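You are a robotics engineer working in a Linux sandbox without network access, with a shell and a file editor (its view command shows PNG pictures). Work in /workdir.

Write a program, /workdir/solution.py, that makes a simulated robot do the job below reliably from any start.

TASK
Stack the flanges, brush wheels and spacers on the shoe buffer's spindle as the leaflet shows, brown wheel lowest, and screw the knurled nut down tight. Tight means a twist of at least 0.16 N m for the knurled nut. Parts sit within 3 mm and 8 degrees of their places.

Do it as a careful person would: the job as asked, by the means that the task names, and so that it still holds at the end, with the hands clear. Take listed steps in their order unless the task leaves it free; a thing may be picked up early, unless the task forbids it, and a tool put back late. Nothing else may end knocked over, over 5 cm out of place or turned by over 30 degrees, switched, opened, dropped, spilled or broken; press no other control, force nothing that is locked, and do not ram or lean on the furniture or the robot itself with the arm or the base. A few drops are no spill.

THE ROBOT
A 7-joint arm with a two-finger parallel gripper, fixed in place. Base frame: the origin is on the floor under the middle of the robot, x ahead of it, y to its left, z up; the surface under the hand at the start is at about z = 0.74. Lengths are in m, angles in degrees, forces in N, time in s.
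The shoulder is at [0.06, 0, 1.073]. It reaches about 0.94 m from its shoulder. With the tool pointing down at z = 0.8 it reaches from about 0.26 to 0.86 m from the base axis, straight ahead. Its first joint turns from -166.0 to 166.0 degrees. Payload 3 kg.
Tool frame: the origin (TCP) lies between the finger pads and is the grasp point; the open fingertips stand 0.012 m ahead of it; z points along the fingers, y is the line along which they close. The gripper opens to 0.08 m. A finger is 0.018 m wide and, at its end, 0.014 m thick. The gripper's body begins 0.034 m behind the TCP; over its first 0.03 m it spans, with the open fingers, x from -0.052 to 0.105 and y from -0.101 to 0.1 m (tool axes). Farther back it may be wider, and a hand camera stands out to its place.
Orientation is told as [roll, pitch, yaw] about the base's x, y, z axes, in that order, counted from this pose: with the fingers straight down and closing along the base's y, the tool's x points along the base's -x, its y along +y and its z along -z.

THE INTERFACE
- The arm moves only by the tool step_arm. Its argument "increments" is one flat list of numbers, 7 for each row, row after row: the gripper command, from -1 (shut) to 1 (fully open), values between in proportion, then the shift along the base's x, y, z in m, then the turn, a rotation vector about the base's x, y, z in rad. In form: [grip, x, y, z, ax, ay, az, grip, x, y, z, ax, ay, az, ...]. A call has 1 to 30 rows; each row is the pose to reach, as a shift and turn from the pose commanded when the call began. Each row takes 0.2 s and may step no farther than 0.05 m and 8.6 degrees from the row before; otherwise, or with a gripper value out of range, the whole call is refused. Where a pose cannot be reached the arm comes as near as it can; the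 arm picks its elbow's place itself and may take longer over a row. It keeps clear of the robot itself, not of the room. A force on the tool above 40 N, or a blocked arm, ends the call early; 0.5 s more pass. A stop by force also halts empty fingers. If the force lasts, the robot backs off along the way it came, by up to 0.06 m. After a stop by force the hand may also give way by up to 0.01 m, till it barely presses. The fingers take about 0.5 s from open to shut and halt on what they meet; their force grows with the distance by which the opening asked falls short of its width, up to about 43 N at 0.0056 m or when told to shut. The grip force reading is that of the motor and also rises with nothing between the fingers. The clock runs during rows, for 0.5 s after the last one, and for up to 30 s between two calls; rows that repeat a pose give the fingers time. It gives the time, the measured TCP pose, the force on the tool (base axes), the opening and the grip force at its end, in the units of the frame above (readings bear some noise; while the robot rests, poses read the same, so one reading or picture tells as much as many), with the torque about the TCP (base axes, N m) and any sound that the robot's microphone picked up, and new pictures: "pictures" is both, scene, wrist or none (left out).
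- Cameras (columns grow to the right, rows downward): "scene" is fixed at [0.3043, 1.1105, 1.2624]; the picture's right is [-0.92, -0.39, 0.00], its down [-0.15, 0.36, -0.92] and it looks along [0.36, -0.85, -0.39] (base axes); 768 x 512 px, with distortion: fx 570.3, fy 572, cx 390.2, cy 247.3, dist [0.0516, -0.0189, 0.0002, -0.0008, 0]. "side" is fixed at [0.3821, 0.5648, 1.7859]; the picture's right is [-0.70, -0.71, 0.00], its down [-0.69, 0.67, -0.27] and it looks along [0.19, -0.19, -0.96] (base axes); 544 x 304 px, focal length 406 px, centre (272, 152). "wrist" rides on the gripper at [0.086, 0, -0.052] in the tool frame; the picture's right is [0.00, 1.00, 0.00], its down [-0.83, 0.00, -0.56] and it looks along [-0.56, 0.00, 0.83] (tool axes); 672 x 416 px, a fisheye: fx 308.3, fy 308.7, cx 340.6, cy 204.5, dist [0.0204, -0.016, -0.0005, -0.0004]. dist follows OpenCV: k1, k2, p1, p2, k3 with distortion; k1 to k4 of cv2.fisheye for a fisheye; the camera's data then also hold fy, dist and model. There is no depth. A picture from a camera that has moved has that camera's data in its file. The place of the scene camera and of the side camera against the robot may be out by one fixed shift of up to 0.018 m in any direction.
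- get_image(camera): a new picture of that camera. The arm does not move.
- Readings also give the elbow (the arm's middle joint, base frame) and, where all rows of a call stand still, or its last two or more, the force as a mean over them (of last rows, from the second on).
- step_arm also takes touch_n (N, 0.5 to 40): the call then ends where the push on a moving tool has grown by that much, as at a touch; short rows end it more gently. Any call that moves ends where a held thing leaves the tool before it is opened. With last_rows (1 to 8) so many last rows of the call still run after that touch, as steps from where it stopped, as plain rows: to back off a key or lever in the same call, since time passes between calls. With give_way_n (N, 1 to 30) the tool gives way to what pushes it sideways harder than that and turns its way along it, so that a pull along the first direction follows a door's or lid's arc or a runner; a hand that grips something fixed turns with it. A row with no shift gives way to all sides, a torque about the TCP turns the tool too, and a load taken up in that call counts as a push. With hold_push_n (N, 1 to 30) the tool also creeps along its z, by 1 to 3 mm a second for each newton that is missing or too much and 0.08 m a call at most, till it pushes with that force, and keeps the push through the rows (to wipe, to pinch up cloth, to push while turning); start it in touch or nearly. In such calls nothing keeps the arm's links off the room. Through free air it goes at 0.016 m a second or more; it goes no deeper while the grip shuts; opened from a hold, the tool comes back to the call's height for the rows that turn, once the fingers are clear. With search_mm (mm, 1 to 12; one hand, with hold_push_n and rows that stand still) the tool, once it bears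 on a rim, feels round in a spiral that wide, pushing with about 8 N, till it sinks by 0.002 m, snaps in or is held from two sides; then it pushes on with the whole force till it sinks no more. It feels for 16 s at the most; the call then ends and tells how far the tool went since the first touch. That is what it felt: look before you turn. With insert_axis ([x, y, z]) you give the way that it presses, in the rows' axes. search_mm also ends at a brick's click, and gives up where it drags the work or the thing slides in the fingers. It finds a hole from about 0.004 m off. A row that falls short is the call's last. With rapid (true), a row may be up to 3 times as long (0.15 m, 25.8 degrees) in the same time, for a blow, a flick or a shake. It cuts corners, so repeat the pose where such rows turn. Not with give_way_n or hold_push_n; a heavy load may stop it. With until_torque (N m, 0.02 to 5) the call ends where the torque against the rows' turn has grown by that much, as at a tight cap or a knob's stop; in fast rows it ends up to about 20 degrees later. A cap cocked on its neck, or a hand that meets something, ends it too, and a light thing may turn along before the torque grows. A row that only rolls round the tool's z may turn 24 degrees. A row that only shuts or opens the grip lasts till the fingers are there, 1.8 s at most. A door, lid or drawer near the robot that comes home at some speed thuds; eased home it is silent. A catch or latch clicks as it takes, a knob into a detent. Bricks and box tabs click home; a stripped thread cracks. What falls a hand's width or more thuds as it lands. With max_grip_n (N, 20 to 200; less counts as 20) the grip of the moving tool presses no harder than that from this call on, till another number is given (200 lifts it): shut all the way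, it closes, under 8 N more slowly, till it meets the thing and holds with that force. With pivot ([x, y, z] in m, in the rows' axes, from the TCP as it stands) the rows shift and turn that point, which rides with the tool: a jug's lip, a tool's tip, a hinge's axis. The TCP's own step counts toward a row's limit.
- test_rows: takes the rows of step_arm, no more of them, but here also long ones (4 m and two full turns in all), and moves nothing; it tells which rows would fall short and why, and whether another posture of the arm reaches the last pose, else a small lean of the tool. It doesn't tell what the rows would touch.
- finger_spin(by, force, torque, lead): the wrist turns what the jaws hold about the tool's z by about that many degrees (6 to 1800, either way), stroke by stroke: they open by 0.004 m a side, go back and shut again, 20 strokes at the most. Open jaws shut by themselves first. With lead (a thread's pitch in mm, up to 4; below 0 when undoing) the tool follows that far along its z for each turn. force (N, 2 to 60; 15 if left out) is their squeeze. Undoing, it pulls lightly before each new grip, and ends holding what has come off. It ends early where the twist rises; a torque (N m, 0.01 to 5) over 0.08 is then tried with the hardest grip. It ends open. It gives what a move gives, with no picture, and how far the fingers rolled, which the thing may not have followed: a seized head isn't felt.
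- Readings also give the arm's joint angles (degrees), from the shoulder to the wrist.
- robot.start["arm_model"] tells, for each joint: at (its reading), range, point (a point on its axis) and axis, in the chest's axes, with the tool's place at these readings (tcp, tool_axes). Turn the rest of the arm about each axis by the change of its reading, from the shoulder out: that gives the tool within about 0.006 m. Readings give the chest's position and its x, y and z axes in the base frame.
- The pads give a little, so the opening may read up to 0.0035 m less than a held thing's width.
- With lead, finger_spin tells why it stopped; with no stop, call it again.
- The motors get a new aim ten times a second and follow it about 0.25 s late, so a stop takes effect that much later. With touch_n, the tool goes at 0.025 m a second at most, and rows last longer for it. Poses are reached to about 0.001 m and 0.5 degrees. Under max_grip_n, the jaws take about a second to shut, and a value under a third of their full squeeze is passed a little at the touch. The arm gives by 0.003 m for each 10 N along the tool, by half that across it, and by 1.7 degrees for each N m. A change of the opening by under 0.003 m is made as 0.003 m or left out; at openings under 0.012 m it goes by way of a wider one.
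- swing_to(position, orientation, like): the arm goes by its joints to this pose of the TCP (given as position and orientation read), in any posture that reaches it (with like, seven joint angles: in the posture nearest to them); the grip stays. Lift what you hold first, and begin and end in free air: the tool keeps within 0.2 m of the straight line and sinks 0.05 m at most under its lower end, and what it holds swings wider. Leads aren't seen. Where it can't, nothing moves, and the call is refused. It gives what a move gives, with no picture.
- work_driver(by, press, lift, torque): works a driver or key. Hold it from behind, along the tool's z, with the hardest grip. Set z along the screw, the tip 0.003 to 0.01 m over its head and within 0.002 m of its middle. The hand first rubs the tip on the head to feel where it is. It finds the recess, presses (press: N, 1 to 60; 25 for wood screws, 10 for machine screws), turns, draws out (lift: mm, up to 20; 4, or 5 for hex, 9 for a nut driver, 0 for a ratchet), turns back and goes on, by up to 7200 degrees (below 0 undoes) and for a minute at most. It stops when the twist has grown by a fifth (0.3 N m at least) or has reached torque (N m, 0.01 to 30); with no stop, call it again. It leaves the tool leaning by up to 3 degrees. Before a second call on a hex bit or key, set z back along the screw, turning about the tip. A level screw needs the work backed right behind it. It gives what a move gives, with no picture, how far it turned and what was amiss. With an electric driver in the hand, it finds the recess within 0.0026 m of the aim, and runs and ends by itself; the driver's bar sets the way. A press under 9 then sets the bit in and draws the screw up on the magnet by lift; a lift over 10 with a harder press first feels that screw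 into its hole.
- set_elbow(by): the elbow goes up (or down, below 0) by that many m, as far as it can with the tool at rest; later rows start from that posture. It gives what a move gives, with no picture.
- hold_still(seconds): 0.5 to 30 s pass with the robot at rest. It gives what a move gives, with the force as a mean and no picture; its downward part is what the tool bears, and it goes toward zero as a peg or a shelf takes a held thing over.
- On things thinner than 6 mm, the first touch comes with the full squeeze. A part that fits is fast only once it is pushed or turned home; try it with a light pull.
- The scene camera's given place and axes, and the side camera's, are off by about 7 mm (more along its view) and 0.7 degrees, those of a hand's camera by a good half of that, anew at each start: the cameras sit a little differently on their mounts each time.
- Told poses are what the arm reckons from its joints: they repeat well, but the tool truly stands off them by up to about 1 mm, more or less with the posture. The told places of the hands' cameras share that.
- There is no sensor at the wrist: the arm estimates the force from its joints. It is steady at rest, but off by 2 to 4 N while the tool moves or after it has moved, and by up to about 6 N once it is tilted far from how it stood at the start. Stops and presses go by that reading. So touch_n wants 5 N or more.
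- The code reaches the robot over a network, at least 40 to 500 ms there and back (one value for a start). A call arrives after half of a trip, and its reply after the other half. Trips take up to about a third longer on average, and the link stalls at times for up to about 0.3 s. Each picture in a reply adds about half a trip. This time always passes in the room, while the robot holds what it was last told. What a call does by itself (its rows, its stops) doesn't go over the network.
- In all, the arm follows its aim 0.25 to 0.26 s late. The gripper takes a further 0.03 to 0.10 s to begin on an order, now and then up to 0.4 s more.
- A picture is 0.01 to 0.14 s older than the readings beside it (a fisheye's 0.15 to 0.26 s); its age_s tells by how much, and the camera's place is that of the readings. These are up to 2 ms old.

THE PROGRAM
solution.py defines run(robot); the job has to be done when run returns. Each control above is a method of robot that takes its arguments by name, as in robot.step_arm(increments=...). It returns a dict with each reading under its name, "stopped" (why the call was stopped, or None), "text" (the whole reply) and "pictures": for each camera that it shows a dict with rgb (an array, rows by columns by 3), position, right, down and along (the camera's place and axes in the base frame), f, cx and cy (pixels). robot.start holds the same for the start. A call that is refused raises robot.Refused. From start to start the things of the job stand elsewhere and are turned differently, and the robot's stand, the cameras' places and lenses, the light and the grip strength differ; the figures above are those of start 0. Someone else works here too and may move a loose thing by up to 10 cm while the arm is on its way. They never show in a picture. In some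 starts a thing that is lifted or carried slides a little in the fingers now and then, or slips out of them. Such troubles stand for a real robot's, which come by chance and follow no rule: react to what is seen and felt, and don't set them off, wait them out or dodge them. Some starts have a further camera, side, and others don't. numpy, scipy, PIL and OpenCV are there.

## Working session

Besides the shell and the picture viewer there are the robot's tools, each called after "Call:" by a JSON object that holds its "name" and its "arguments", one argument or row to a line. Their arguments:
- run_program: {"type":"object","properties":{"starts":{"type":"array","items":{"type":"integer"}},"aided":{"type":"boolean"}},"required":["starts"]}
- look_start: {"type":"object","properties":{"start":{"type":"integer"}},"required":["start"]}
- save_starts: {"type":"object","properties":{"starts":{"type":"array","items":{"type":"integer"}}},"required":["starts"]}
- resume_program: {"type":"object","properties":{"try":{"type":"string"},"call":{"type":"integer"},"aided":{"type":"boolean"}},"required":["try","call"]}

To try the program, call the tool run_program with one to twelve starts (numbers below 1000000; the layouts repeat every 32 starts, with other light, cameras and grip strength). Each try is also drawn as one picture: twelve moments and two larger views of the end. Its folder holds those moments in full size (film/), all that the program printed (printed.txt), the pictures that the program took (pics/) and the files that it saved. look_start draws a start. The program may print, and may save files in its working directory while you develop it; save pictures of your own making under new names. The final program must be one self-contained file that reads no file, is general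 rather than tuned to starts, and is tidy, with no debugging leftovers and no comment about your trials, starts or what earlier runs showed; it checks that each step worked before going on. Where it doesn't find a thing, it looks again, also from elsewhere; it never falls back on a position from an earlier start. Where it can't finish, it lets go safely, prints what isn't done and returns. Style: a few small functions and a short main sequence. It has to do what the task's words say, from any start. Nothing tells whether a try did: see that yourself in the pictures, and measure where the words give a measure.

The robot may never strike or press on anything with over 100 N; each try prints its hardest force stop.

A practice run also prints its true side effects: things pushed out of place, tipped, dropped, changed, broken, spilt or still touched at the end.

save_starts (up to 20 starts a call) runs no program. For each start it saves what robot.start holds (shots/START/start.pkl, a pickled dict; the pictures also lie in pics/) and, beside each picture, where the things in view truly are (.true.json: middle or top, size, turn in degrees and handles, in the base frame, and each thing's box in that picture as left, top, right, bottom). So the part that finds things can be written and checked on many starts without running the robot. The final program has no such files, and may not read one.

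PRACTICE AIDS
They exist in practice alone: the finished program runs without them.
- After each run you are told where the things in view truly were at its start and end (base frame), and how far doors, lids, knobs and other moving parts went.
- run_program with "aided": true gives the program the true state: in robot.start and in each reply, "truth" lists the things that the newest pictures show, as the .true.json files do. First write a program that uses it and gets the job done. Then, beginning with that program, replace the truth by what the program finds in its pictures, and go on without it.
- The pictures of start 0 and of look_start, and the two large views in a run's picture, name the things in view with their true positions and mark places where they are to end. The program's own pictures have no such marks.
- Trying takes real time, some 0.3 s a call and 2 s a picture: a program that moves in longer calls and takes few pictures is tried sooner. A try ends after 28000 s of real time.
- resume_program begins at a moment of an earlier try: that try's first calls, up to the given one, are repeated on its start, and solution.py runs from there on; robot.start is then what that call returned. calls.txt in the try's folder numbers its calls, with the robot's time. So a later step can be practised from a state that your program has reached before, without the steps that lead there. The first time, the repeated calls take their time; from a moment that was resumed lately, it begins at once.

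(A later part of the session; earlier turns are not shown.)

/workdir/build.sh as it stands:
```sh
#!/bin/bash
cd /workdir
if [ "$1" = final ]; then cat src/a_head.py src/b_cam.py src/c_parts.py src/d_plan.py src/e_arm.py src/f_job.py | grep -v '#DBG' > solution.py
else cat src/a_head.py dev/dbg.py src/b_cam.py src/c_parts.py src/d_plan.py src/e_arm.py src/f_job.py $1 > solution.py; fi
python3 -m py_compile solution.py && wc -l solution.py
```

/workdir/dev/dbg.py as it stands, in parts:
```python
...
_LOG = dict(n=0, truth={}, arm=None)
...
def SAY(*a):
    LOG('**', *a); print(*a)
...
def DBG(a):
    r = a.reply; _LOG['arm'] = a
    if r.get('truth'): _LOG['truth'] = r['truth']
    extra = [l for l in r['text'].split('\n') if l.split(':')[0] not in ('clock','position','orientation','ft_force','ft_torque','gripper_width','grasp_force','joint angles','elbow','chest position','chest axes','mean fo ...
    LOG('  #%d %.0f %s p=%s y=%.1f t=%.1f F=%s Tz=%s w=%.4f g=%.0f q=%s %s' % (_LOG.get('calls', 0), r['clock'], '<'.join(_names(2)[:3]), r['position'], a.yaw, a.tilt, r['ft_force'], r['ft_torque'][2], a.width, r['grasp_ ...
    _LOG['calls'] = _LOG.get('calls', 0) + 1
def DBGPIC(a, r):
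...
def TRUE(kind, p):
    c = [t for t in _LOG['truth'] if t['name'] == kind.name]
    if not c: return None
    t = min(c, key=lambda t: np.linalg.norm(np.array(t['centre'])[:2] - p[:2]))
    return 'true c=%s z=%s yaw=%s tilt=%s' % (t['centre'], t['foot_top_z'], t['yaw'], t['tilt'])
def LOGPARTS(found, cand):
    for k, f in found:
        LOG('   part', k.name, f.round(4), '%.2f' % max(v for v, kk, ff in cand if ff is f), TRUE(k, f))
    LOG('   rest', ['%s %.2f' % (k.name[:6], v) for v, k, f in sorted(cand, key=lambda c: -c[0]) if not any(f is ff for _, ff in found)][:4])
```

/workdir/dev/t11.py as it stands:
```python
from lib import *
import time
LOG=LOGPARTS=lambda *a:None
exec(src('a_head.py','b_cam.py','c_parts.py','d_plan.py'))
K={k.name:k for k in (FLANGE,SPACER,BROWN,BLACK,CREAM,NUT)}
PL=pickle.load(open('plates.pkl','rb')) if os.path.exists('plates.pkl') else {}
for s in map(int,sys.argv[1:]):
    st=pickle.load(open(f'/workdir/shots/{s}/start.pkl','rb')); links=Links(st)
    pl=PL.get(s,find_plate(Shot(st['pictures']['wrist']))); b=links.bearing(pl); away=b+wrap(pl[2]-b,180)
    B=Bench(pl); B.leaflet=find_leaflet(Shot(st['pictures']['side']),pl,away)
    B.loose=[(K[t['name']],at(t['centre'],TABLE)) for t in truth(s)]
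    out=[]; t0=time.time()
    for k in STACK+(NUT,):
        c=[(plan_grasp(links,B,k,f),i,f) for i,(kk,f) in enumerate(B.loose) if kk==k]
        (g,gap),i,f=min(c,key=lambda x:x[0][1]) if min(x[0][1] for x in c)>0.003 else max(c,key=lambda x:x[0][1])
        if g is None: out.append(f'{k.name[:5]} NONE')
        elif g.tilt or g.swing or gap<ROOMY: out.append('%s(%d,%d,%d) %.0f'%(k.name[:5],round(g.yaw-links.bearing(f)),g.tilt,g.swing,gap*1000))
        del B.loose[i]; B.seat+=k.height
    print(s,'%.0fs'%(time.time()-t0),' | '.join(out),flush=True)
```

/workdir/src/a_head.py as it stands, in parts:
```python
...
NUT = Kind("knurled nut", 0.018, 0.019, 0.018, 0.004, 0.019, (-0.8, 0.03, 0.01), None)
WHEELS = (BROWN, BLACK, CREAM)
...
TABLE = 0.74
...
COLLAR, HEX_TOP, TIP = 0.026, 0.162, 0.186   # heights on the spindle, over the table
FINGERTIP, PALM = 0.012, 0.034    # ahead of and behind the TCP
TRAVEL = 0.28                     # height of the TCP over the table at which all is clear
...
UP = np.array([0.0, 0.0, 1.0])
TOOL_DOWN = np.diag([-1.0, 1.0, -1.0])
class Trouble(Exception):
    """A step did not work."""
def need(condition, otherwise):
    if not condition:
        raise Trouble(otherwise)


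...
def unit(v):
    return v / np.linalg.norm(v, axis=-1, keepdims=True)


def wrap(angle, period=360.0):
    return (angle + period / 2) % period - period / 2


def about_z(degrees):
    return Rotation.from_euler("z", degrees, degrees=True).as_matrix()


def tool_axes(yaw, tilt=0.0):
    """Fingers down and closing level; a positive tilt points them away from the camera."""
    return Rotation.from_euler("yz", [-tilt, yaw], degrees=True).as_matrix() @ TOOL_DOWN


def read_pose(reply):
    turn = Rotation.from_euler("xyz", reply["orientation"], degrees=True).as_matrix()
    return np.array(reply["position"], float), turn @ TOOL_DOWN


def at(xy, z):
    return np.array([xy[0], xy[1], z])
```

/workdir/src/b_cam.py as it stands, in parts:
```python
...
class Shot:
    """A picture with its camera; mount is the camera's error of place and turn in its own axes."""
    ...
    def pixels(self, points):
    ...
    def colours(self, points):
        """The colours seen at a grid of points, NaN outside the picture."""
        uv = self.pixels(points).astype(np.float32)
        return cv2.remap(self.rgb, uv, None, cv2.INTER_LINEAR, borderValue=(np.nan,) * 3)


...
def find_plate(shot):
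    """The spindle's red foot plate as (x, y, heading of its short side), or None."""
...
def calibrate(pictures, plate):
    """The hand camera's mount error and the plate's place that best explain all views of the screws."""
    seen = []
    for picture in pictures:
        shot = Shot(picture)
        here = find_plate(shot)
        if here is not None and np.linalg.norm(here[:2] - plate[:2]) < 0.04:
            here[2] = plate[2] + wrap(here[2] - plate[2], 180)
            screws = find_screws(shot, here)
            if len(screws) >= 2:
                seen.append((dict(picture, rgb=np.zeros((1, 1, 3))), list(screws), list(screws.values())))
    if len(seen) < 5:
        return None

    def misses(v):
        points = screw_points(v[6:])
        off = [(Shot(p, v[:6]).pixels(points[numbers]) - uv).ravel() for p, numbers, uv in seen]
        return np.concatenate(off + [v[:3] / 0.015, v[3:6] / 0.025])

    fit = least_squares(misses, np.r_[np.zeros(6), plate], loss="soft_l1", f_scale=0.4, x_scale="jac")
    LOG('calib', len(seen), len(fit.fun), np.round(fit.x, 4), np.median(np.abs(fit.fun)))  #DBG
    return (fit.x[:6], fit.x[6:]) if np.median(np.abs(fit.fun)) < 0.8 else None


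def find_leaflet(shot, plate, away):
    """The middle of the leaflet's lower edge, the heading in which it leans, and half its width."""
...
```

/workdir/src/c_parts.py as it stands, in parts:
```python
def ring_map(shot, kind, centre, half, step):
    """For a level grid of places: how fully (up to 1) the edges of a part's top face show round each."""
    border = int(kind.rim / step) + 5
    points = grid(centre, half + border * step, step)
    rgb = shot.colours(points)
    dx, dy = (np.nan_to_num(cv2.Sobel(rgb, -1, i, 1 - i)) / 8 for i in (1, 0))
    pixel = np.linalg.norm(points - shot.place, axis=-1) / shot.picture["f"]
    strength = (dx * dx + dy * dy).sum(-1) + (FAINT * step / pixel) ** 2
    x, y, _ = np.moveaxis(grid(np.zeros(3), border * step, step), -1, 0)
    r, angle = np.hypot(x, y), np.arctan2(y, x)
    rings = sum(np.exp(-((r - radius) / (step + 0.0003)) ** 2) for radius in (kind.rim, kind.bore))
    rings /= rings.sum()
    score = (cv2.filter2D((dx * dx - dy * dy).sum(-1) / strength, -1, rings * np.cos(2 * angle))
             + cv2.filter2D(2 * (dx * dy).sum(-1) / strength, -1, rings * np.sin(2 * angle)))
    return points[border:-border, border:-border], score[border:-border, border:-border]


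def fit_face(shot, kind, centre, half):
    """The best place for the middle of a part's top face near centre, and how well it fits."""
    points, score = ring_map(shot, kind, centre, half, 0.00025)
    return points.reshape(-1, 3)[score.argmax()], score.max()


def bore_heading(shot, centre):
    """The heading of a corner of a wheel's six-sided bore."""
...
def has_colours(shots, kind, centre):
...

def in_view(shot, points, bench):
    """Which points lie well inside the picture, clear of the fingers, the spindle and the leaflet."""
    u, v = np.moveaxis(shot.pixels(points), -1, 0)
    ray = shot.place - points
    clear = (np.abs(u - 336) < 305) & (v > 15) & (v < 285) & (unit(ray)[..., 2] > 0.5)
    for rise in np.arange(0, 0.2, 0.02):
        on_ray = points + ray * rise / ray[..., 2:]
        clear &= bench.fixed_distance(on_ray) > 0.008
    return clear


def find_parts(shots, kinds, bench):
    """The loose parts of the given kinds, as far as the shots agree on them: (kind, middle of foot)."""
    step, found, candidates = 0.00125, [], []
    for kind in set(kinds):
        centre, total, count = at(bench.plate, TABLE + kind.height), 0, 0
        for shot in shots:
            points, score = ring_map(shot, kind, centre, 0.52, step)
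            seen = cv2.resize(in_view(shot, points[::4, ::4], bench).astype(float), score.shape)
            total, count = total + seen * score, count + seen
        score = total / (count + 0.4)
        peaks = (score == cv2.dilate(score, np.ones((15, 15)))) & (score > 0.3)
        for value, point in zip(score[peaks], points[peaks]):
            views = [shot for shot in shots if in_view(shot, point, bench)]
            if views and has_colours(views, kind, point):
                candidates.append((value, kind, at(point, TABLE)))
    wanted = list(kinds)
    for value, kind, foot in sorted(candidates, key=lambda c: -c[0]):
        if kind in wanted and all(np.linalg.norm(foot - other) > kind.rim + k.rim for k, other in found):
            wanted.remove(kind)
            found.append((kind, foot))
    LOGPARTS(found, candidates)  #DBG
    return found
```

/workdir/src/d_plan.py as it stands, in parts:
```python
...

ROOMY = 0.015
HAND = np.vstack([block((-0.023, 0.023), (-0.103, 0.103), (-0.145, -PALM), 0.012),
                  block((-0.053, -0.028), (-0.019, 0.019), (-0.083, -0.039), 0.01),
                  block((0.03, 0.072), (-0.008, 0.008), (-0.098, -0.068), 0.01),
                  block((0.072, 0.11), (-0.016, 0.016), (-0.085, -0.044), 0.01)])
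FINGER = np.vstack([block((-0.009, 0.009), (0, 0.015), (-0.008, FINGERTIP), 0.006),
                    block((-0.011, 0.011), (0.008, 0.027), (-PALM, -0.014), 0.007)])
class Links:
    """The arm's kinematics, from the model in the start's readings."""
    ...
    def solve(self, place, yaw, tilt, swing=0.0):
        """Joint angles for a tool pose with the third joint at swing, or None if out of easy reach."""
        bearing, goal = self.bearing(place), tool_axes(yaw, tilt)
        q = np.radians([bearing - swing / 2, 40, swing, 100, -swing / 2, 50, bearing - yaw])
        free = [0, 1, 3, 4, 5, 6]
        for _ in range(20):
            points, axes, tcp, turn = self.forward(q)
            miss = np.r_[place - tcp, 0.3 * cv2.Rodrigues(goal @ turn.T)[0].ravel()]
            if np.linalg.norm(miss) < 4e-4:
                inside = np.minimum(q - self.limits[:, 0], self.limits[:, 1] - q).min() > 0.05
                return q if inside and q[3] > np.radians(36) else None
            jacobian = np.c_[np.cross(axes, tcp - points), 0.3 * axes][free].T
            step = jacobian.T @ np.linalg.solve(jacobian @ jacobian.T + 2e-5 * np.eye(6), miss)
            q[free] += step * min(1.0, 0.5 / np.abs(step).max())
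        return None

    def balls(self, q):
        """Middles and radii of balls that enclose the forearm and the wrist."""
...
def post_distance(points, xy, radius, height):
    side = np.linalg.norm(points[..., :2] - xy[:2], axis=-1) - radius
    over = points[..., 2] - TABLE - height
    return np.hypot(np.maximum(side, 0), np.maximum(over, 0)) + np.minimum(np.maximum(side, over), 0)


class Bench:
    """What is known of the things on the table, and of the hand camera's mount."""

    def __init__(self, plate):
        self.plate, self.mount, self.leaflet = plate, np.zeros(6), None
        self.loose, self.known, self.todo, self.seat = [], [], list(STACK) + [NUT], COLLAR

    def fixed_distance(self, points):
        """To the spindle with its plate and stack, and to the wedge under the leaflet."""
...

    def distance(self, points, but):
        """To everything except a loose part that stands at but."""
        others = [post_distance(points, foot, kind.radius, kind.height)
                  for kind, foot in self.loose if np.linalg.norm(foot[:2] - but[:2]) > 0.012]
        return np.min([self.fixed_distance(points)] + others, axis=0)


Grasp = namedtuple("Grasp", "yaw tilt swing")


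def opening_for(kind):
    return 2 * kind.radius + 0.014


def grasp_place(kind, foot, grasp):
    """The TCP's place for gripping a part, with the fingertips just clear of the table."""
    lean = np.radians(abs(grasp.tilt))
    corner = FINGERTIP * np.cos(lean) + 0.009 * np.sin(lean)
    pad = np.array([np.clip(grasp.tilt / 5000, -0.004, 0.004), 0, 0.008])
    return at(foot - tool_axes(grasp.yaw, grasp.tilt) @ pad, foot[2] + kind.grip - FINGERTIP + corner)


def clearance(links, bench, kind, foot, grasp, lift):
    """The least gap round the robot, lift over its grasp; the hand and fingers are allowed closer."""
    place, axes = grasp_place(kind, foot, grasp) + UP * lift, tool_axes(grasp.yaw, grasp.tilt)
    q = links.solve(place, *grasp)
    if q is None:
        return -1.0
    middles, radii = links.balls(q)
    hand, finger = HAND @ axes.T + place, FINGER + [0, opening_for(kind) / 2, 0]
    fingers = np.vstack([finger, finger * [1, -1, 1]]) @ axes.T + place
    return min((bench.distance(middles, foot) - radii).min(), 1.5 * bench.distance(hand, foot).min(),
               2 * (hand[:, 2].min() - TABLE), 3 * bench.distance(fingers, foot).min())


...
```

```bash
cd /workdir && python3 - <<'EOF'
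s=open('src/c_parts.py').read()
s=s.replace("    rgb = shot.colours(points)\n    dx","    rgb = shot.colours(points) @ (4 * np.eye(3) - 1)   # colour counts four times as much as brightness\n    dx")
s=s[:s.index('def in_view')]+'''def in_view(shot, points, bench):
    """Which points lie well inside the picture, clear of the fingers, the spindle and the leaflet."""
    u, v = np.moveaxis(shot.pixels(points), -1, 0)
    ray = shot.place - points
    clear = (np.abs(u - 336) < 305) & (v > 15) & (v < 285) & (unit(ray)[..., 2] > 0.5)
    for rise in np.arange(0, 0.2, 0.02):
        clear &= bench.fixed_distance(points + ray * rise / ray[..., 2:]) > 0.008
    return clear


def places_of(kind, shots, bench):
    """Where the shots agree on the top face of such a part: (score, middle of its foot)."""
    total = count = 0
    for shot in shots:
        points, score = ring_map(shot, kind, at(bench.plate, TABLE + kind.height), 0.52, 0.00125)
        seen = cv2.resize(in_view(shot, points[::4, ::4], bench).astype(float), score.shape)
        total, count = total + seen * score, count + seen
    score = total / (count + 0.4)
    peaks = (score == cv2.dilate(score, np.ones((15, 15)))) & (score > 0.35)
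    for value, point in zip(score[peaks], points[peaks]):
        views = [shot for shot in shots if in_view(shot, point, bench)]
        if views and has_colours(views, kind, point):
            yield value, at(point, TABLE)


def find_parts(shots, bench):
    """The parts that are still to be fitted, as (kind, middle of its foot)."""
    wanted, found = list(bench.todo), []
    candidates = [(score, kind, foot) for kind in set(wanted) for score, foot in places_of(kind, shots, bench)]
    for _, kind, foot in sorted(candidates, key=lambda c: -c[0]):
        if kind in wanted and all(np.linalg.norm(foot - other) > kind.rim + k.rim - 0.004 for k, other in found):
            wanted.remove(kind)
            found.append((kind, foot))
    LOGPARTS(found, candidates)  #DBG
    return found
'''
open('src/c_parts.py','w').write(s)
s=open('src/d_plan.py').read()
s=s[:s.index('def clearance')].replace('np.radians(36)','np.radians(34)')+'''def clearance(links, bench, kind, foot, grasp, least=0.0):
    """The smallest gap round the robot on its way down to a grasp; the hand and fingers may come closer."""
    lowest, axes, gap = grasp_place(kind, foot, grasp), tool_axes(grasp.yaw, grasp.tilt), 1.0
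    finger = FINGER + [0, opening_for(kind) / 2, 0]
    for share in (0, 1, 0.1, 0.2, 0.35, 0.5, 0.75):
        place = at(lowest, lowest[2] + share * (TABLE + TRAVEL - lowest[2]))
        hand, fingers = HAND @ axes.T + place, np.vstack([finger, finger * [1, -1, 1]]) @ axes.T + place
        gap = min(gap, 3 * bench.distance(fingers, foot).min(), 2 * (hand[:, 2].min() - TABLE),
                  1.5 * bench.distance(hand, foot).min())
        q = links.solve(place, *grasp) if gap > least else None
        if q is None:
            return 0.0
        middles, radii = links.balls(q)
        gap = min(gap, (bench.distance(middles, foot) - radii).min())
    return gap


def plan_grasp(links, bench, kind, foot):
    """The plainest grasp with room to spare, else the roomiest; and its clearance."""
    def effort(option):
        turn, tilt, swing = option
        return abs(turn - 30) / 40 + abs(tilt) + 45 * (tilt > LOW_VIEW) + abs(swing) / 2

    best = (None, 0.002)
    for turn, tilt, swing in sorted(product(range(-150, 231, 10), range(-42, 37, 6), (0, -30, 30, -60, 60)), key=effort):
        grasp = Grasp(links.bearing(foot) + turn, tilt, swing)
        best = max(best, (grasp, clearance(links, bench, kind, foot, grasp, best[1])), key=lambda b: b[1])
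        if best[1] > ROOMY:
            break
    return best


def plan_rest(links, bench, hold):
    """Where and how to set a held part down so that it is easy to take: between places known to be table."""
    best, full = (0.0, hold.foot, hold.grasp), bench.when_full()
    for (a, b), share, turn in product(combinations(bench.known, 2), (0, 0.33, 0.67, 1), (30, 100, 170, -40)):
        foot = a + share * (b - a)
        grasp = Grasp(links.bearing(foot) + turn, hold.grasp.tilt, 0)
        gap = min(0.04, full.distance(foot + UP * 0.008) - hold.kind.radius - 0.015)
        for way in (grasp, grasp._replace(tilt=0)):
            if gap > best[0]:
                gap = min(gap, clearance(links, full, hold.kind, foot, way, best[0]))
        best = max(best, (gap, foot, grasp), key=lambda b: b[0])
    return best[1:]


def plan_yaw(links, bench, hold):
    """A yaw at which the held part can go down the spindle, a wheel's bore in line with the shaft."""
    turn, bearing = hold.grasp.yaw - links.bearing(hold.foot), links.bearing(bench.plate)
    for yaw in bearing + np.array(sorted(range(-90, 181, 10), key=lambda t: abs(t - turn))):
        if hold.kind in WHEELS:
            yaw += wrap(bench.plate[2] - hold.corner - yaw, 60)
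        place = at(bench.plate, 0) - tool_axes(yaw, hold.grasp.tilt) @ hold.offset
        postures = [links.solve(at(place, TABLE + h), yaw, hold.grasp.tilt) for h in (TRAVEL, TIP - PALM)]
        if all(q is not None and q[3] > np.radians(45) for q in postures):
            return yaw
    return None
'''
s=s.replace('''    def distance(self, points, but):
        """To everything except a loose part that stands at but."""
        others = [post_distance(points, foot, kind.radius, kind.height)
                  for kind, foot in self.loose if np.linalg.norm(foot[:2] - but[:2]) > 0.012]
        return np.min([self.fixed_distance(points)] + others, axis=0)
''','''    def distance(self, points, but=None):
        """To everything except the loose part whose foot is but."""
        others = [post_distance(points, foot, kind.radius, kind.height) for kind, foot in self.loose if foot is not but]
        return np.min([self.fixed_distance(points)] + others, axis=0)

    def when_full(self):
        full = copy(self)
        full.seat = HEX_TOP
        return full
''')
s=s.replace('''Grasp = namedtuple("Grasp", "yaw tilt swing")
''','''Grasp = namedtuple("Grasp", "yaw tilt swing")
# offset: from the TCP to the part's foot, in the tool's axes; corner: of its bore, counted from the tool's yaw
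Hold = namedtuple("Hold", "kind foot grasp offset corner")
''')
s=s.replace("ROOMY = 0.015\n","ROOMY = 0.015      # clearance that needs no further search\nLOW_VIEW = 7       # tilt beyond which the camera is too low to see the top of a held part\n")
open('src/d_plan.py','w').write(s)
EOF
cat > src/e_arm.py <<'EOF'

# ---------------------------------------------------------------- moving

class Arm:
    """Moves to poses given as place, yaw and tilt, and notices when a held part is gone."""

    def __init__(self, robot):
        self.robot, self.links = robot, Links(robot.start)
        self.opening, self.hold = 0.08, None
        self.note(robot.start)

    def note(self, reply):
        self.reply, self.width = reply, reply["gripper_width"]
        self.place, self.axes = read_pose(reply)
        self.yaw = np.degrees(np.arctan2(-self.axes[0, 1], self.axes[1, 1]))
        self.tilt = np.degrees(np.arcsin(np.clip(-self.axes[2, 0], -1, 1)))
        DBG(self)  #DBG
        if self.hold and self.width < 2 * self.hold.kind.radius - 0.007:
            name, self.hold = self.hold.kind.name, None
            raise Trouble(f"the {name} slipped out of the fingers")
        return not reply["stopped"]

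    def rows(self, rows, **options):
        grip = self.opening / 0.04 - 1
        return self.note(self.robot.step_arm(increments=[float(v) for r in rows for v in (grip, *r)], **options))

    def go(self, place, yaw, tilt, stride=0.02, **options):
        """Go straight to a pose; False if the move was stopped or fell short."""
        begin = np.r_[self.place, self.yaw, self.tilt]
        way = np.r_[place - self.place, wrap(yaw - self.yaw), tilt - self.tilt]
        count = min(29, int(max(np.linalg.norm(way[:3]) / stride, np.hypot(*way[3:]) / 5)) + 1)
        rows = [np.r_[p[:3] - self.place, Rotation.from_matrix(tool_axes(*p[3:]) @ self.axes.T).as_rotvec()]
                for p in np.linspace(begin, begin + way, count + 1)[1:]]
        return self.rows(rows + rows[-1:], **options) and np.linalg.norm(self.place - place) < 0.004

    def to_height(self, height, **options):
        return self.go(at(self.place, TABLE + height), self.yaw, self.tilt, **options)

    def rise(self):
        if self.place[2] < TABLE + TRAVEL - 0.01:
            self.to_height(TRAVEL)

    def travel(self, place, yaw, tilt=0.0, swing=0.0):
        """Rise, then swing to a pose high over the table, in the posture that the plans reckon with."""
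        self.rise()
        q = self.links.solve(place, yaw, tilt, swing)
        if q is None or self.place[2] < TABLE + TRAVEL - 0.04:
            return False
        angles = Rotation.from_matrix(tool_axes(yaw, tilt) @ TOOL_DOWN).as_euler("xyz", degrees=True)
        LOG('   want', np.round(place, 4), round(yaw), tilt, np.degrees(q).round())  #DBG
        try:
            reply = self.robot.swing_to(position=place.tolist(), orientation=angles.tolist(), like=np.degrees(q).tolist())
        except self.robot.Refused as why:
            SAY('REFUSED', why)  #DBG
            return False
        return self.note(reply)

    def jaws(self, opening):
        self.opening, self.hold = opening, None
        self.rows([[0] * 6] * 3)

    def foot(self):
        """Where the held part's foot is."""
        return self.place + self.axes @ self.hold.offset

    def picture(self):
        reply = self.robot.get_image(camera="wrist")
        DBGPIC(self, reply)  #DBG
        return reply["pictures"]["wrist"]
EOF
cat > src/f_job.py <<'EOF'

# ---------------------------------------------------------------- looking

def away_from(arm, plate):
    """The heading of the plate's short side that points away from the robot."""
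    return arm.links.bearing(plate) + wrap(plate[2] - arm.links.bearing(plate), 180)


def front_view(arm, plate, side):
    base, away = at(arm.links.points[0], TABLE + 0.33), away_from(arm, plate)
    out = at(plate, base[2]) + about_z(away) @ [-0.15, side, 0] - base
    arm.travel(base + unit(out) * np.clip(np.linalg.norm(out), 0.4, 0.72), away)
    return arm.picture()


def look_round(arm, plate, shift=0.0, close=False):
    """Pictures from three places in front of the spindle and four ways round over it, and from close by."""
    pictures, near = [front_view(arm, plate, side + shift / 400) for side in (0.2, 0.0, -0.2)], []
    for turn in (-65, 15, 95, 175):
        if arm.travel(at(plate, TABLE + TRAVEL), arm.links.bearing(plate) + turn + shift):
            pictures.append(arm.picture())
            if close and arm.to_height(TIP - 0.01, touch_n=10):
                near.append(arm.picture())
    return pictures, near


def take_stock(arm, bench, pictures):
    shots = [Shot(picture, bench.mount) for picture in pictures]
    bench.leaflet = find_leaflet(shots[1], bench.plate, away_from(arm, bench.plate)) or bench.leaflet
    LOG('leaflet', bench.leaflet)  #DBG
    bench.loose = find_parts(shots, bench)
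    bench.known = bench.known or [foot for _, foot in bench.loose]


def survey(arm):
    """Find the spindle, calibrate the hand camera on its plate, and find the leaflet and the parts."""
    guesses = [find_plate(Shot(picture)) for picture in arm.robot.start["pictures"].values()]
    guesses += [at(about_z(bearing)[:, 0] * 0.66, bearing) for bearing in (0, 45, -45, 90, -90)]
    for guess in guesses:
        plate = None if guess is None else find_plate(Shot(front_view(arm, guess, 0.0)))
        if plate is None:
            continue
        pictures, near = look_round(arm, plate, close=True)
        fit = calibrate(pictures + near, plate)
        if fit:
            bench = Bench(*fit)
            _LOG['bench'] = bench  #DBG
            take_stock(arm, bench, pictures)
            return bench
    raise Trouble("the spindle was not found")


def see_face(arm, bench, kind, foot):
    """Look closely at a part expected with its foot there: the foot's middle and the bore's heading."""
    shot = Shot(arm.picture(), bench.mount)
    top, score = fit_face(shot, kind, foot + UP * kind.height, 0.008)
    LOG('   face', top.round(4), (top - foot).round(4), round(score, 2), has_colours([shot], kind, top), TRUE(kind, top))  #DBG
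    need(score > PLAIN, f"the {kind.name} is not where it was")
    return top - UP * kind.height, bore_heading(shot, top)


def see_height(arm, bench, kind, foot, lowest, highest):
    """How far over its expected place a part is, within a range; None if it is not seen there."""
    shot = Shot(arm.picture(), bench.mount)
    shifts = np.arange(lowest, highest, 0.001)
    scores = [fit_face(shot, kind, foot + UP * (kind.height + shift), 0.0005)[1] for shift in shifts]
    LOG('   height', kind.name, foot.round(4), 'dz %.0f score %.2f' % (1000 * shifts[np.argmax(scores)], max(scores)), TRUE(kind, foot))  #DBG
    return shifts[np.argmax(scores)] if max(scores) > PLAIN else None


def is_seated(arm, bench, kind):
    shift = see_height(arm, bench, kind, at(bench.plate, TABLE + bench.seat), -0.012, 0.012)
    return shift is not None and abs(shift) < (0.0025 if kind == NUT else 0.0045)


# ---------------------------------------------------------------- handling

def pick(arm, bench, kind, foot):
    grasp, gap = plan_grasp(arm.links, bench, kind, foot)
    need(grasp, f"there is no room to grip the {kind.name}")
    LOG('** pick', kind.name, foot.round(3), np.round(grasp), round(gap, 3))  #DBG
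    bench.loose = [part for part in bench.loose if part[1] is not foot]
    arm.jaws(opening_for(kind))
    place = grasp_place(kind, foot, grasp)
    need(arm.travel(at(place, TABLE + TRAVEL), *grasp), f"the arm did not get over the {kind.name}")
    need(arm.go(place + UP * 0.07, grasp.yaw, grasp.tilt, touch_n=10), "the arm met something")
    foot, corner = see_face(arm, bench, kind, foot)
    for lift in (0.055, 0.0):
        place = grasp_place(kind, foot, grasp) + UP * lift
        need(arm.go(place, grasp.yaw, grasp.tilt, touch_n=10), "the fingers met something")
    if grasp.tilt < LOW_VIEW:
        need(np.linalg.norm(see_face(arm, bench, kind, foot)[0] - foot) < 0.004, f"the {kind.name} has moved")
    arm.jaws(0.0)
    need(abs(arm.width - 2 * kind.radius) < 0.004, f"the {kind.name} is not in the fingers")
    if grasp.tilt < LOW_VIEW:
        foot, corner = see_face(arm, bench, kind, foot)
    LOG('   held', ((foot - arm.place) @ arm.axes * 1000).round(1))  #DBG
    arm.hold = Hold(kind, foot, grasp, (foot - arm.place) @ arm.axes * [1, 0, 1], corner - arm.yaw)


def set_aside(arm, bench):
    """Put the held part down where it is easy to take."""
    kind, (foot, grasp) = arm.hold.kind, plan_rest(arm.links, bench, arm.hold)
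    LOG('** aside', kind.name, foot.round(3), np.round(grasp))  #DBG
    place = foot - tool_axes(grasp.yaw, grasp.tilt) @ arm.hold.offset
    need(arm.travel(at(place, TABLE + TRAVEL), *grasp), f"the {kind.name} could not be put down")
    if arm.go(place + UP * 0.02, grasp.yaw, grasp.tilt, touch_n=10):
        arm.go(place - UP * 0.002, grasp.yaw, grasp.tilt, stride=0.002, touch_n=6)
    bench.loose.append((kind, at(arm.foot(), TABLE)))
    arm.jaws(opening_for(kind))
    arm.rise()


def lower_onto(arm, bench, height, **options):
    """Carry the held part over the spindle and feel it down till its foot is at a height; False if it is askew."""
    hold, yaw = arm.hold, plan_yaw(arm.links, bench, arm.hold)
    if yaw is None:
        return False

    def place(h):
        return at(bench.plate, TABLE + h) - tool_axes(yaw, hold.grasp.tilt) @ arm.hold.offset

    if not (arm.travel(at(place(0), TABLE + TRAVEL), yaw, hold.grasp.tilt)
            and arm.go(place(TIP + 0.022), yaw, hold.grasp.tilt)):
        return False
    slide = see_height(arm, bench, hold.kind, arm.foot(), -0.014, 0.003)
    if slide is None:
        SAY('ASKEW', hold.kind.name, 'pic', _LOG['n'] - 1)  #DBG
        return False
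    if slide < -0.0025: SAY('SLID', hold.kind.name, 'pic', _LOG['n'] - 1, round(slide, 3), hold.grasp.tilt)  #DBG
    arm.hold = hold._replace(offset=hold.offset + UP * slide @ arm.axes)
    arm.go(place(TIP + 0.006), yaw, hold.grasp.tilt, touch_n=10)
    lowest = max(place(height)[2], TABLE + TIP - PALM + 0.005)
    if not arm.go(at(place(0), lowest), yaw, hold.grasp.tilt, **options):
        SAY('TOUCH', hold.kind.name, 'call', _LOG['calls'], (arm.foot() - at(bench.plate, TABLE)).round(4))  #DBG
        arm.picture()  #DBG
        LOG('   ', TRUE(hold.kind, arm.foot()))  #DBG
    return True


def thread_on(arm, bench):
    """Take the held part as far down the spindle as the palm allows, and let it slide to its seat."""
    if not lower_onto(arm, bench, bench.seat + 0.001, stride=0.003, touch_n=10):
        return False
    if arm.foot()[2] > TABLE + HEX_TOP + 0.006:
        return False
    arm.jaws(0.08)
    return True


def feel_twist(arm, limit):
    """Grip the nut and turn it by degrees; the twist that it stood, read at rest."""
    arm.jaws(0.0)
    slack, twist = arm.reply["ft_torque"][2], 0.0
    for _ in range(12):
        arm.rows([[0, 0, 0, 0, 0, -np.radians(1.0)]] * 3)
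        twist = arm.reply["ft_torque"][2] - slack
        if twist > limit:
            break
    arm.jaws(opening_for(NUT))
    return twist


def screw_on(arm, bench):
    """Feel the nut onto the stud and spin it down till it is tight."""
    if not lower_onto(arm, bench, TIP - 0.012, stride=0.001, touch_n=6):
        return False
    if arm.foot()[2] > TABLE + TIP - 0.005:
        arm.rows([[0] * 6] * 10, hold_push_n=8, search_mm=4)
    LOG('   nut foot', arm.foot().round(4))  #DBG
    if arm.foot()[2] > TABLE + TIP - 0.004:
        return False
    for _ in range(6):
        arm.jaws(opening_for(NUT))
        arm.go(at(bench.plate, TABLE + bench.seat + NUT.grip + 0.002), arm.yaw, 0)
        if not arm.note(arm.robot.finger_spin(by=1800, lead=PITCH, torque=2 * TIGHT)):
            twist = feel_twist(arm, 2 * TIGHT)
            if twist > 2 * TIGHT:
                print(f"The nut stands a twist of {twist:.2f} N m")
                return True
    raise Trouble("the nut does not get tight")


# ---------------------------------------------------------------- the job

def clear_the_way(arm, bench):
    """Move parts that the growing stack would put out of reach."""
    for kind, foot in list(bench.loose):
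        if plan_grasp(arm.links, bench.when_full(), kind, foot)[1] < 0.8 * ROOMY:
            pick(arm, bench, kind, foot)
            set_aside(arm, bench)


def fit_next(arm, bench):
    """One try at the next part; it ends on its seat, or on the table for a better grip."""
    kind = bench.todo[0]
    feet = [foot for k, foot in bench.loose if k == kind]
    need(feet, f"the {kind.name} is not to be seen")
    pick(arm, bench, kind, min(feet, key=lambda foot: np.linalg.norm(foot[:2] - bench.plate[:2])))
    tilt = arm.hold.grasp.tilt
    if tilt == 0 and screw_on(arm, bench) if kind == NUT else tilt < LOW_VIEW and thread_on(arm, bench):
        arm.to_height(TIP + 0.035)
        need(is_seated(arm, bench, kind), f"the {kind.name} is not on its seat")
        bench.seat += bench.todo.pop(0).height
    else:
        set_aside(arm, bench)


def recover(arm, bench, troubles):
    """Empty the hand and see where things are now; a lost part may have found its seat by itself."""
    if arm.hold:
        set_aside(arm, bench)
    arm.jaws(0.08 if arm.place[2] > TABLE + 0.1 else max(arm.opening, min(0.08, arm.width + 0.014)))
    arm.rise()
    arm.jaws(0.08)
    take_stock(arm, bench, look_round(arm, bench.plate, shift=(0, -25, 20)[troubles % 3])[0])
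    kind = bench.todo[0]
    SAY('  ', [(t['centre'], t['tilt']) for t in _LOG['truth'] if t['name'] == kind.name])  #DBG
    if kind != NUT and [k for k, _ in bench.loose].count(kind) < bench.todo.count(kind):
        arm.to_height(TIP + 0.035)
        if is_seated(arm, bench, kind):
            bench.seat += bench.todo.pop(0).height


def run(robot):
    arm = Arm(robot)
    bench = survey(arm)
    troubles = 0
    for _ in range(30):
        try:
            if bench.seat == COLLAR:
                clear_the_way(arm, bench)
            fit_next(arm, bench)
        except Trouble as trouble:
            SAY(trouble, 'call', _LOG['calls'], 'pic', _LOG['n'], 'at', arm.place.round(3))
            troubles += 1
            recover(arm, bench, troubles)
        if not bench.todo or troubles > 8:
            break
    arm.rise()
    print("Not fitted:", [k.name for k in bench.todo])
EOF
python3 - <<'EOF'
s=open('/workdir/src/a_head.py').read()
s=s.replace("UP = np","PLAIN = 0.24                      # score from which a part's face counts as seen\nTIGHT, PITCH = 0.16, 1.25         # the nut's twist in N m and its thread in mm\nUP = np",1)
open('/workdir/src/a_head.py','w').write(s)
s=open('/workdir/src/d_plan.py').read()
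s=s.replace("def __init__(self, plate):\n        self.plate, self.mount, self.leaflet = plate, np.zeros(6), None","def __init__(self, mount, plate):\n        self.mount, self.plate, self.leaflet = mount, plate, None")
open('/workdir/src/d_plan.py','w').write(s)
s=open('/workdir/src/b_cam.py').read()
s=s.replace("np.round(fit.x, 4), np.median","np.round(fit.x * ([1000] * 3 + [57.3] * 3 + [1000, 1000, 1]), 2).tolist(), np.median")
open('/workdir/src/b_cam.py','w').write(s)
EOF
./build.sh; cd dev; sed -i 's/B=Bench(pl)/B=Bench(np.zeros(6),pl)/' t11.py; (python3 t11.py $(seq 0 15) > o0.txt & python3 t11.py $(seq 16 31) > o1.txt; wait; cat o0.txt o1.txt)
```

```text
827 solution.py
0 3s brass(10,-18,0) 15 | space(50,6,0) 16 | black(150,-24,0) 92
1 5s space(-30,-12,0) 32 | black(180,-36,0) 69 | cream(140,-18,0) 39
2 1s space(30,-18,0) 28 | knurl(20,-12,0) 20
3 0s knurl(0,-18,0) 15
4 0s brass(10,-12,0) 18
5 4s black(-110,-42,0) 17 | cream(160,-12,0) 63 | knurl(140,-12,0) 95
6 1s brass(20,-6,0) 17 | brass(30,-18,0) 26
7 6s brown(140,-18,0) 108 | knurl(-120,-42,-30) 13
8 1s brass(30,6,0) 29 | black(30,6,0) 90 | cream(60,-6,0) 22
9 0s space(30,-12,0) 17
10 0s knurl(20,-12,0) 17
11 5s brown(-90,-12,0) 20 | space(-10,0,-60) 7 | cream(160,-18,0) 39
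12 1s space(20,-24,0) 24 | cream(-20,-6,0) 16
13 0s brown(-10,6,0) 19
14 1s brass(30,-6,0) 25 | space(20,-12,0) 19
15 2s brass(-110,-18,0) 16 | knurl(0,24,0) 19
16 2s brass(10,-12,0) 18 | brown(-120,-18,0) 21
17 0s brown(30,-6,0) 18
18 1s space(160,-12,30) 19
19 1s black(130,-12,0) 31 | cream(70,6,0) 19 | knurl(30,6,0) 61
20 1s brass(-80,-12,0) 20 | brown(30,6,0) 24 | space(50,6,0) 18 | knurl(70,-6,0) 23
21 1s brass(30,-6,0) 20 | knurl(-110,30,-60) 10
22 0s brass(20,6,0) 17 | knurl(30,-18,0) 20
23 0s brass(30,-12,0) 15
24 0s black(50,-12,0) 16
25 1s black(0,-12,0) 15 | knurl(30,-6,0) 29
26 1s brass(-50,-12,0) 30 | knurl(150,-18,0) 84
27 3s brown(160,-18,0) 17 | space(40,-12,0) 15 | space(0,-18,0) 18 | cream(140,-18,0) 108
28 3s space(30,0,-30) 16 | black(160,-30,0) 82 | cream(30,6,0) 114
29 0s 
30 4s brown(-130,-30,0) 35 | space(0,6,0) 15 | space(80,-6,0) 17 | knurl(130,-12,0) 86
31 1s brown(40,6,0) 15 | knurl(160,-18,0) 71
```

```bash
cd /workdir && cat build.sh && wc -l src/*.py && cat src/a_head.py src/b_cam.py
```

```text
#!/bin/bash
cd /workdir
if [ "$1" = final ]; then cat src/a_head.py src/b_cam.py src/c_parts.py src/d_plan.py src/e_arm.py src/f_job.py | grep -v '#DBG' > solution.py
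else cat src/a_head.py dev/dbg.py src/b_cam.py src/c_parts.py src/d_plan.py src/e_arm.py src/f_job.py $1 > solution.py; fi
python3 -m py_compile solution.py && wc -l solution.py
   72 src/a_head.py
  141 src/b_cam.py
   86 src/c_parts.py
  180 src/d_plan.py
   69 src/e_arm.py
  241 src/f_job.py
  789 total
"""Stack the shoe buffer's spindle as the leaflet shows and tighten the knurled nut."""
from collections import namedtuple
from copy import copy
from itertools import combinations, product

import cv2
import numpy as np
from scipy.optimize import least_squares
from scipy.spatial.transform import Rotation

# Sizes in m. rim: radius of the top face; grip: height of the TCP over the part's foot;
# face, bristles: tones against the table's.
Kind = namedtuple("Kind", "name radius height rim bore grip face bristles")
TAN = (0.0, 0.2, 0.29)
FLANGE = Kind("brass flange", 0.022, 0.008, 0.022, 0.0083, 0.0138, (0.0, 0.22, 0.62), None)
SPACER = Kind("spacer", 0.014, 0.010, 0.014, 0.0083, 0.0142, (0.3, 0.0, 0.0), None)
BROWN = Kind("brown brush wheel", 0.028, 0.036, 0.0168, 0.0076, 0.031, TAN, (-0.7, 0.34, 0.37))
BLACK = Kind("black brush wheel", 0.028, 0.036, 0.0168, 0.0076, 0.031, TAN, (-1.15, 0.04, 0.02))
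CREAM = Kind("cream wool wheel", 0.028, 0.036, 0.0168, 0.0076, 0.031, TAN, (-0.05, 0.07, 0.11))
NUT = Kind("knurled nut", 0.018, 0.019, 0.018, 0.004, 0.019, (-0.8, 0.03, 0.01), None)
WHEELS = (BROWN, BLACK, CREAM)
STACK = (FLANGE, BROWN, SPACER, BLACK, SPACER, CREAM, FLANGE)

TABLE = 0.74
PLATE, PLATE_TOP = (0.080, 0.100), 0.008
SCREWS = np.array([[i * 0.03, j * 0.04] for i in (-1, 1) for j in (-1, 1)])
COLLAR, HEX_TOP, TIP = 0.026, 0.162, 0.186   # heights on the spindle, over the table
FINGERTIP, PALM = 0.012, 0.034    # ahead of and behind the TCP
TRAVEL = 0.28                     # height of the TCP over the table at which all is clear
FAINT = 10.0                      # grey levels a pixel at which an edge counts by half
PLAIN = 0.24                      # score from which a part's face counts as seen
TIGHT, PITCH = 0.16, 1.25         # the nut's twist in N m and its thread in mm
UP = np.array([0.0, 0.0, 1.0])
TOOL_DOWN = np.diag([-1.0, 1.0, -1.0])


class Trouble(Exception):
    """A step did not work."""


def need(condition, otherwise):
    if not condition:
        raise Trouble(otherwise)


# ---------------------------------------------------------------- geometry

def unit(v):
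    return v / np.linalg.norm(v, axis=-1, keepdims=True)


def wrap(angle, period=360.0):
    return (angle + period / 2) % period - period / 2


def about_z(degrees):
    return Rotation.from_euler("z", degrees, degrees=True).as_matrix()


def tool_axes(yaw, tilt=0.0):
    """Fingers down and closing level; a positive tilt points them away from the camera."""
    return Rotation.from_euler("yz", [-tilt, yaw], degrees=True).as_matrix() @ TOOL_DOWN


def read_pose(reply):
    turn = Rotation.from_euler("xyz", reply["orientation"], degrees=True).as_matrix()
    return np.array(reply["position"], float), turn @ TOOL_DOWN


def at(xy, z):
    return np.array([xy[0], xy[1], z])


# ---------------------------------------------------------------- pictures

class Shot:
    """A picture with its camera; mount is the camera's error of place and turn in its own axes."""

    def __init__(self, picture, mount=np.zeros(6)):
        self.picture = picture
        self.rgb = np.asarray(picture["rgb"], np.float32)
        axes = np.array([picture[k] for k in ("right", "down", "along")], float).T
        self.place = np.array(picture["position"], float) + axes @ mount[:3]
        self.axes = axes @ Rotation.from_rotvec(mount[3:]).as_matrix()

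    def pixels(self, points):
        c = self.picture
        k = list(c.get("dist", [])) + [0.0] * 5
        x, y, z = np.moveaxis((points - self.place) @ self.axes, -1, 0)
        r = np.hypot(x, y) + 1e-12
        angle = np.arctan2(r, z)
        if c.get("model") == "fisheye":
            t = angle ** 2
            bent = angle * (1 + t * (k[0] + t * (k[1] + t * (k[2] + t * k[3]))))
        else:
            t = np.tan(np.minimum(angle, 1.0)) ** 2
            bent = np.sqrt(t) * (1 + t * (k[0] + t * (k[1] + t * k[4])))
        bent = np.where(angle < 1.05, bent, 9.0)
        return np.stack([c["cx"] + c["f"] * bent * x / r, c["cy"] + c.get("fy", c["f"]) * bent * y / r], -1)

    def colours(self, points):
        """The colours seen at a grid of points, NaN outside the picture."""
        uv = self.pixels(points).astype(np.float32)
        return cv2.remap(self.rgb, uv, None, cv2.INTER_LINEAR, borderValue=(np.nan,) * 3)


def grid(centre, half, step):
    """A level square of points; rows run along y, columns along x."""
    s = np.arange(-round(half / step), round(half / step) + 1) * step
    x, y = np.meshgrid(s, s)
    return centre + np.stack([x, y, 0 * x], -1)


def tones(rgb):
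    """Log brightness, red over green, green over blue."""
    r, g, b = np.moveaxis(np.log(rgb + 8.0), -1, 0)
    return np.stack([(r + 2 * g + b) / 4, r - g, g - b], -1)


def table_tone(shot):
    h, w = shot.rgb.shape[:2]
    t = tones(shot.rgb[h // 8:-h // 8:4, w // 6:-w // 6:4]).reshape(-1, 3)
    grey = np.hypot(t[:, 1], t[:, 2])
    return np.median(t[grey <= np.quantile(grey, 0.6)], 0)


def redness(shot, points):
    t = tones(shot.colours(points)) - table_tone(shot)
    return t[..., 1] - np.maximum(t[..., 2], 0), t


def find_plate(shot):
    """The spindle's red foot plate as (x, y, heading of its short side), or None."""
    step = 0.002
    points = grid(np.array([0.15, 0.0, TABLE + PLATE_TOP]), 0.9, step)
    red, tone = redness(shot, points)
    mask = cv2.morphologyEx((red > 0.3).astype(np.uint8), cv2.MORPH_CLOSE, np.ones((3, 3)))
    found = []
    for outline in cv2.findContours(mask, cv2.RETR_EXTERNAL, cv2.CHAIN_APPROX_SIMPLE)[0]:
        middle, size, angle = cv2.minAreaRect(outline)
        misfit = np.abs(np.sort(size) * step - PLATE).sum()
        if misfit > 0.045 or cv2.contourArea(outline) < 0.5 * size[0] * size[1]:
            continue
        border = np.zeros_like(mask)
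        cv2.polylines(border, [cv2.boxPoints((middle, np.add(size, 12), angle)).astype(np.int32)], True, 1)
        if np.nanmedian(tone[border > 0, 0]) < 0.25:   # the leaflet's drawing of it lies on white
            xy = points[0, 0, :2] + np.array(middle) * step
            found.append((misfit, np.array([*xy, angle + 90.0 * (size[0] > size[1])])))
    return min(found, key=lambda f: f[0])[1] if found else None


def screw_points(plate):
    return np.c_[SCREWS, np.zeros(4)] @ about_z(plate[2]).T + at(plate, TABLE + PLATE_TOP + 0.0016)


def find_screws(shot, plate):
    """The pixels of the plate's screw heads that are in clear view, by their number."""
    step, found = 0.00025, {}
    for n, screw in enumerate(screw_points(plate)):
        points = grid(screw, 0.011, step)
        red = np.nan_to_num(redness(shot, points)[0])
        level = np.quantile(red, 0.7)
        count, labels, stats, middles = cv2.connectedComponentsWithStats((red < level / 2).astype(np.uint8))
        for (x, y, w, h, area), middle in zip(stats[1:], middles[1:]):
            inside = min(x, y) > 0 and max(x + w, y + h) < len(red)
            if level > 0.3 and inside and 25e-6 < area * step ** 2 < 100e-6 and 0.7 < w / h < 1.4:
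                found[n] = shot.pixels(points[0, 0] + at(middle * step, 0))
    return found


def calibrate(pictures, plate):
    """The hand camera's mount error and the plate's place that best explain all views of the screws."""
    seen = []
    for picture in pictures:
        shot = Shot(picture)
        here = find_plate(shot)
        if here is not None and np.linalg.norm(here[:2] - plate[:2]) < 0.04:
            here[2] = plate[2] + wrap(here[2] - plate[2], 180)
            screws = find_screws(shot, here)
            if len(screws) >= 2:
                seen.append((dict(picture, rgb=np.zeros((1, 1, 3))), list(screws), list(screws.values())))
    if len(seen) < 5:
        return None

    def misses(v):
        points = screw_points(v[6:])
        off = [(Shot(p, v[:6]).pixels(points[numbers]) - uv).ravel() for p, numbers, uv in seen]
        return np.concatenate(off + [v[:3] / 0.015, v[3:6] / 0.025])

    fit = least_squares(misses, np.r_[np.zeros(6), plate], loss="soft_l1", f_scale=0.4, x_scale="jac")
    LOG('calib', len(seen), len(fit.fun), np.round(fit.x * ([1000] * 3 + [57.3] * 3 + [1000, 1000, 1]), 2).tolist(), np.median(np.abs(fit.fun)))  #DBG
    return (fit.x[:6], fit.x[6:]) if np.median(np.abs(fit.fun)) < 0.8 else None


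def find_leaflet(shot, plate, away):
    """The middle of the leaflet's lower edge, the heading in which it leans, and half its width."""
    step = 0.004
    points = grid(at(plate, TABLE) + about_z(away)[:, 0] * 0.3, 0.6, step)
    paper = tones(shot.colours(points))[..., 0] - table_tone(shot)[0] > 0.2
    paper = cv2.morphologyEx(paper.astype(np.uint8), cv2.MORPH_OPEN, np.ones((3, 3)))
    paper = cv2.morphologyEx(paper, cv2.MORPH_CLOSE, np.ones((3, 3)))
    count, labels, stats, _ = cv2.connectedComponentsWithStats(paper)
    if count < 2 or stats[1:, 4].max() * step ** 2 < 0.02:
        return None
    sheet = points[labels == 1 + stats[1:, 4].argmax()]
    fronts = []
    for heading in away + np.arange(-40, 41):
        turned = sheet @ about_z(heading)
        fronts.append((heading, turned[turned[:, 0] < turned[:, 0].min() + 0.02]))
    heading, front = max(fronts, key=lambda f: len(f[1]))
    foot = about_z(heading) @ [front[:, 0].min(), (front[:, 1].min() + front[:, 1].max()) / 2, TABLE]
    return foot, heading, max(0.21, 0.42 - np.ptp(front[:, 1]) / 2)
```

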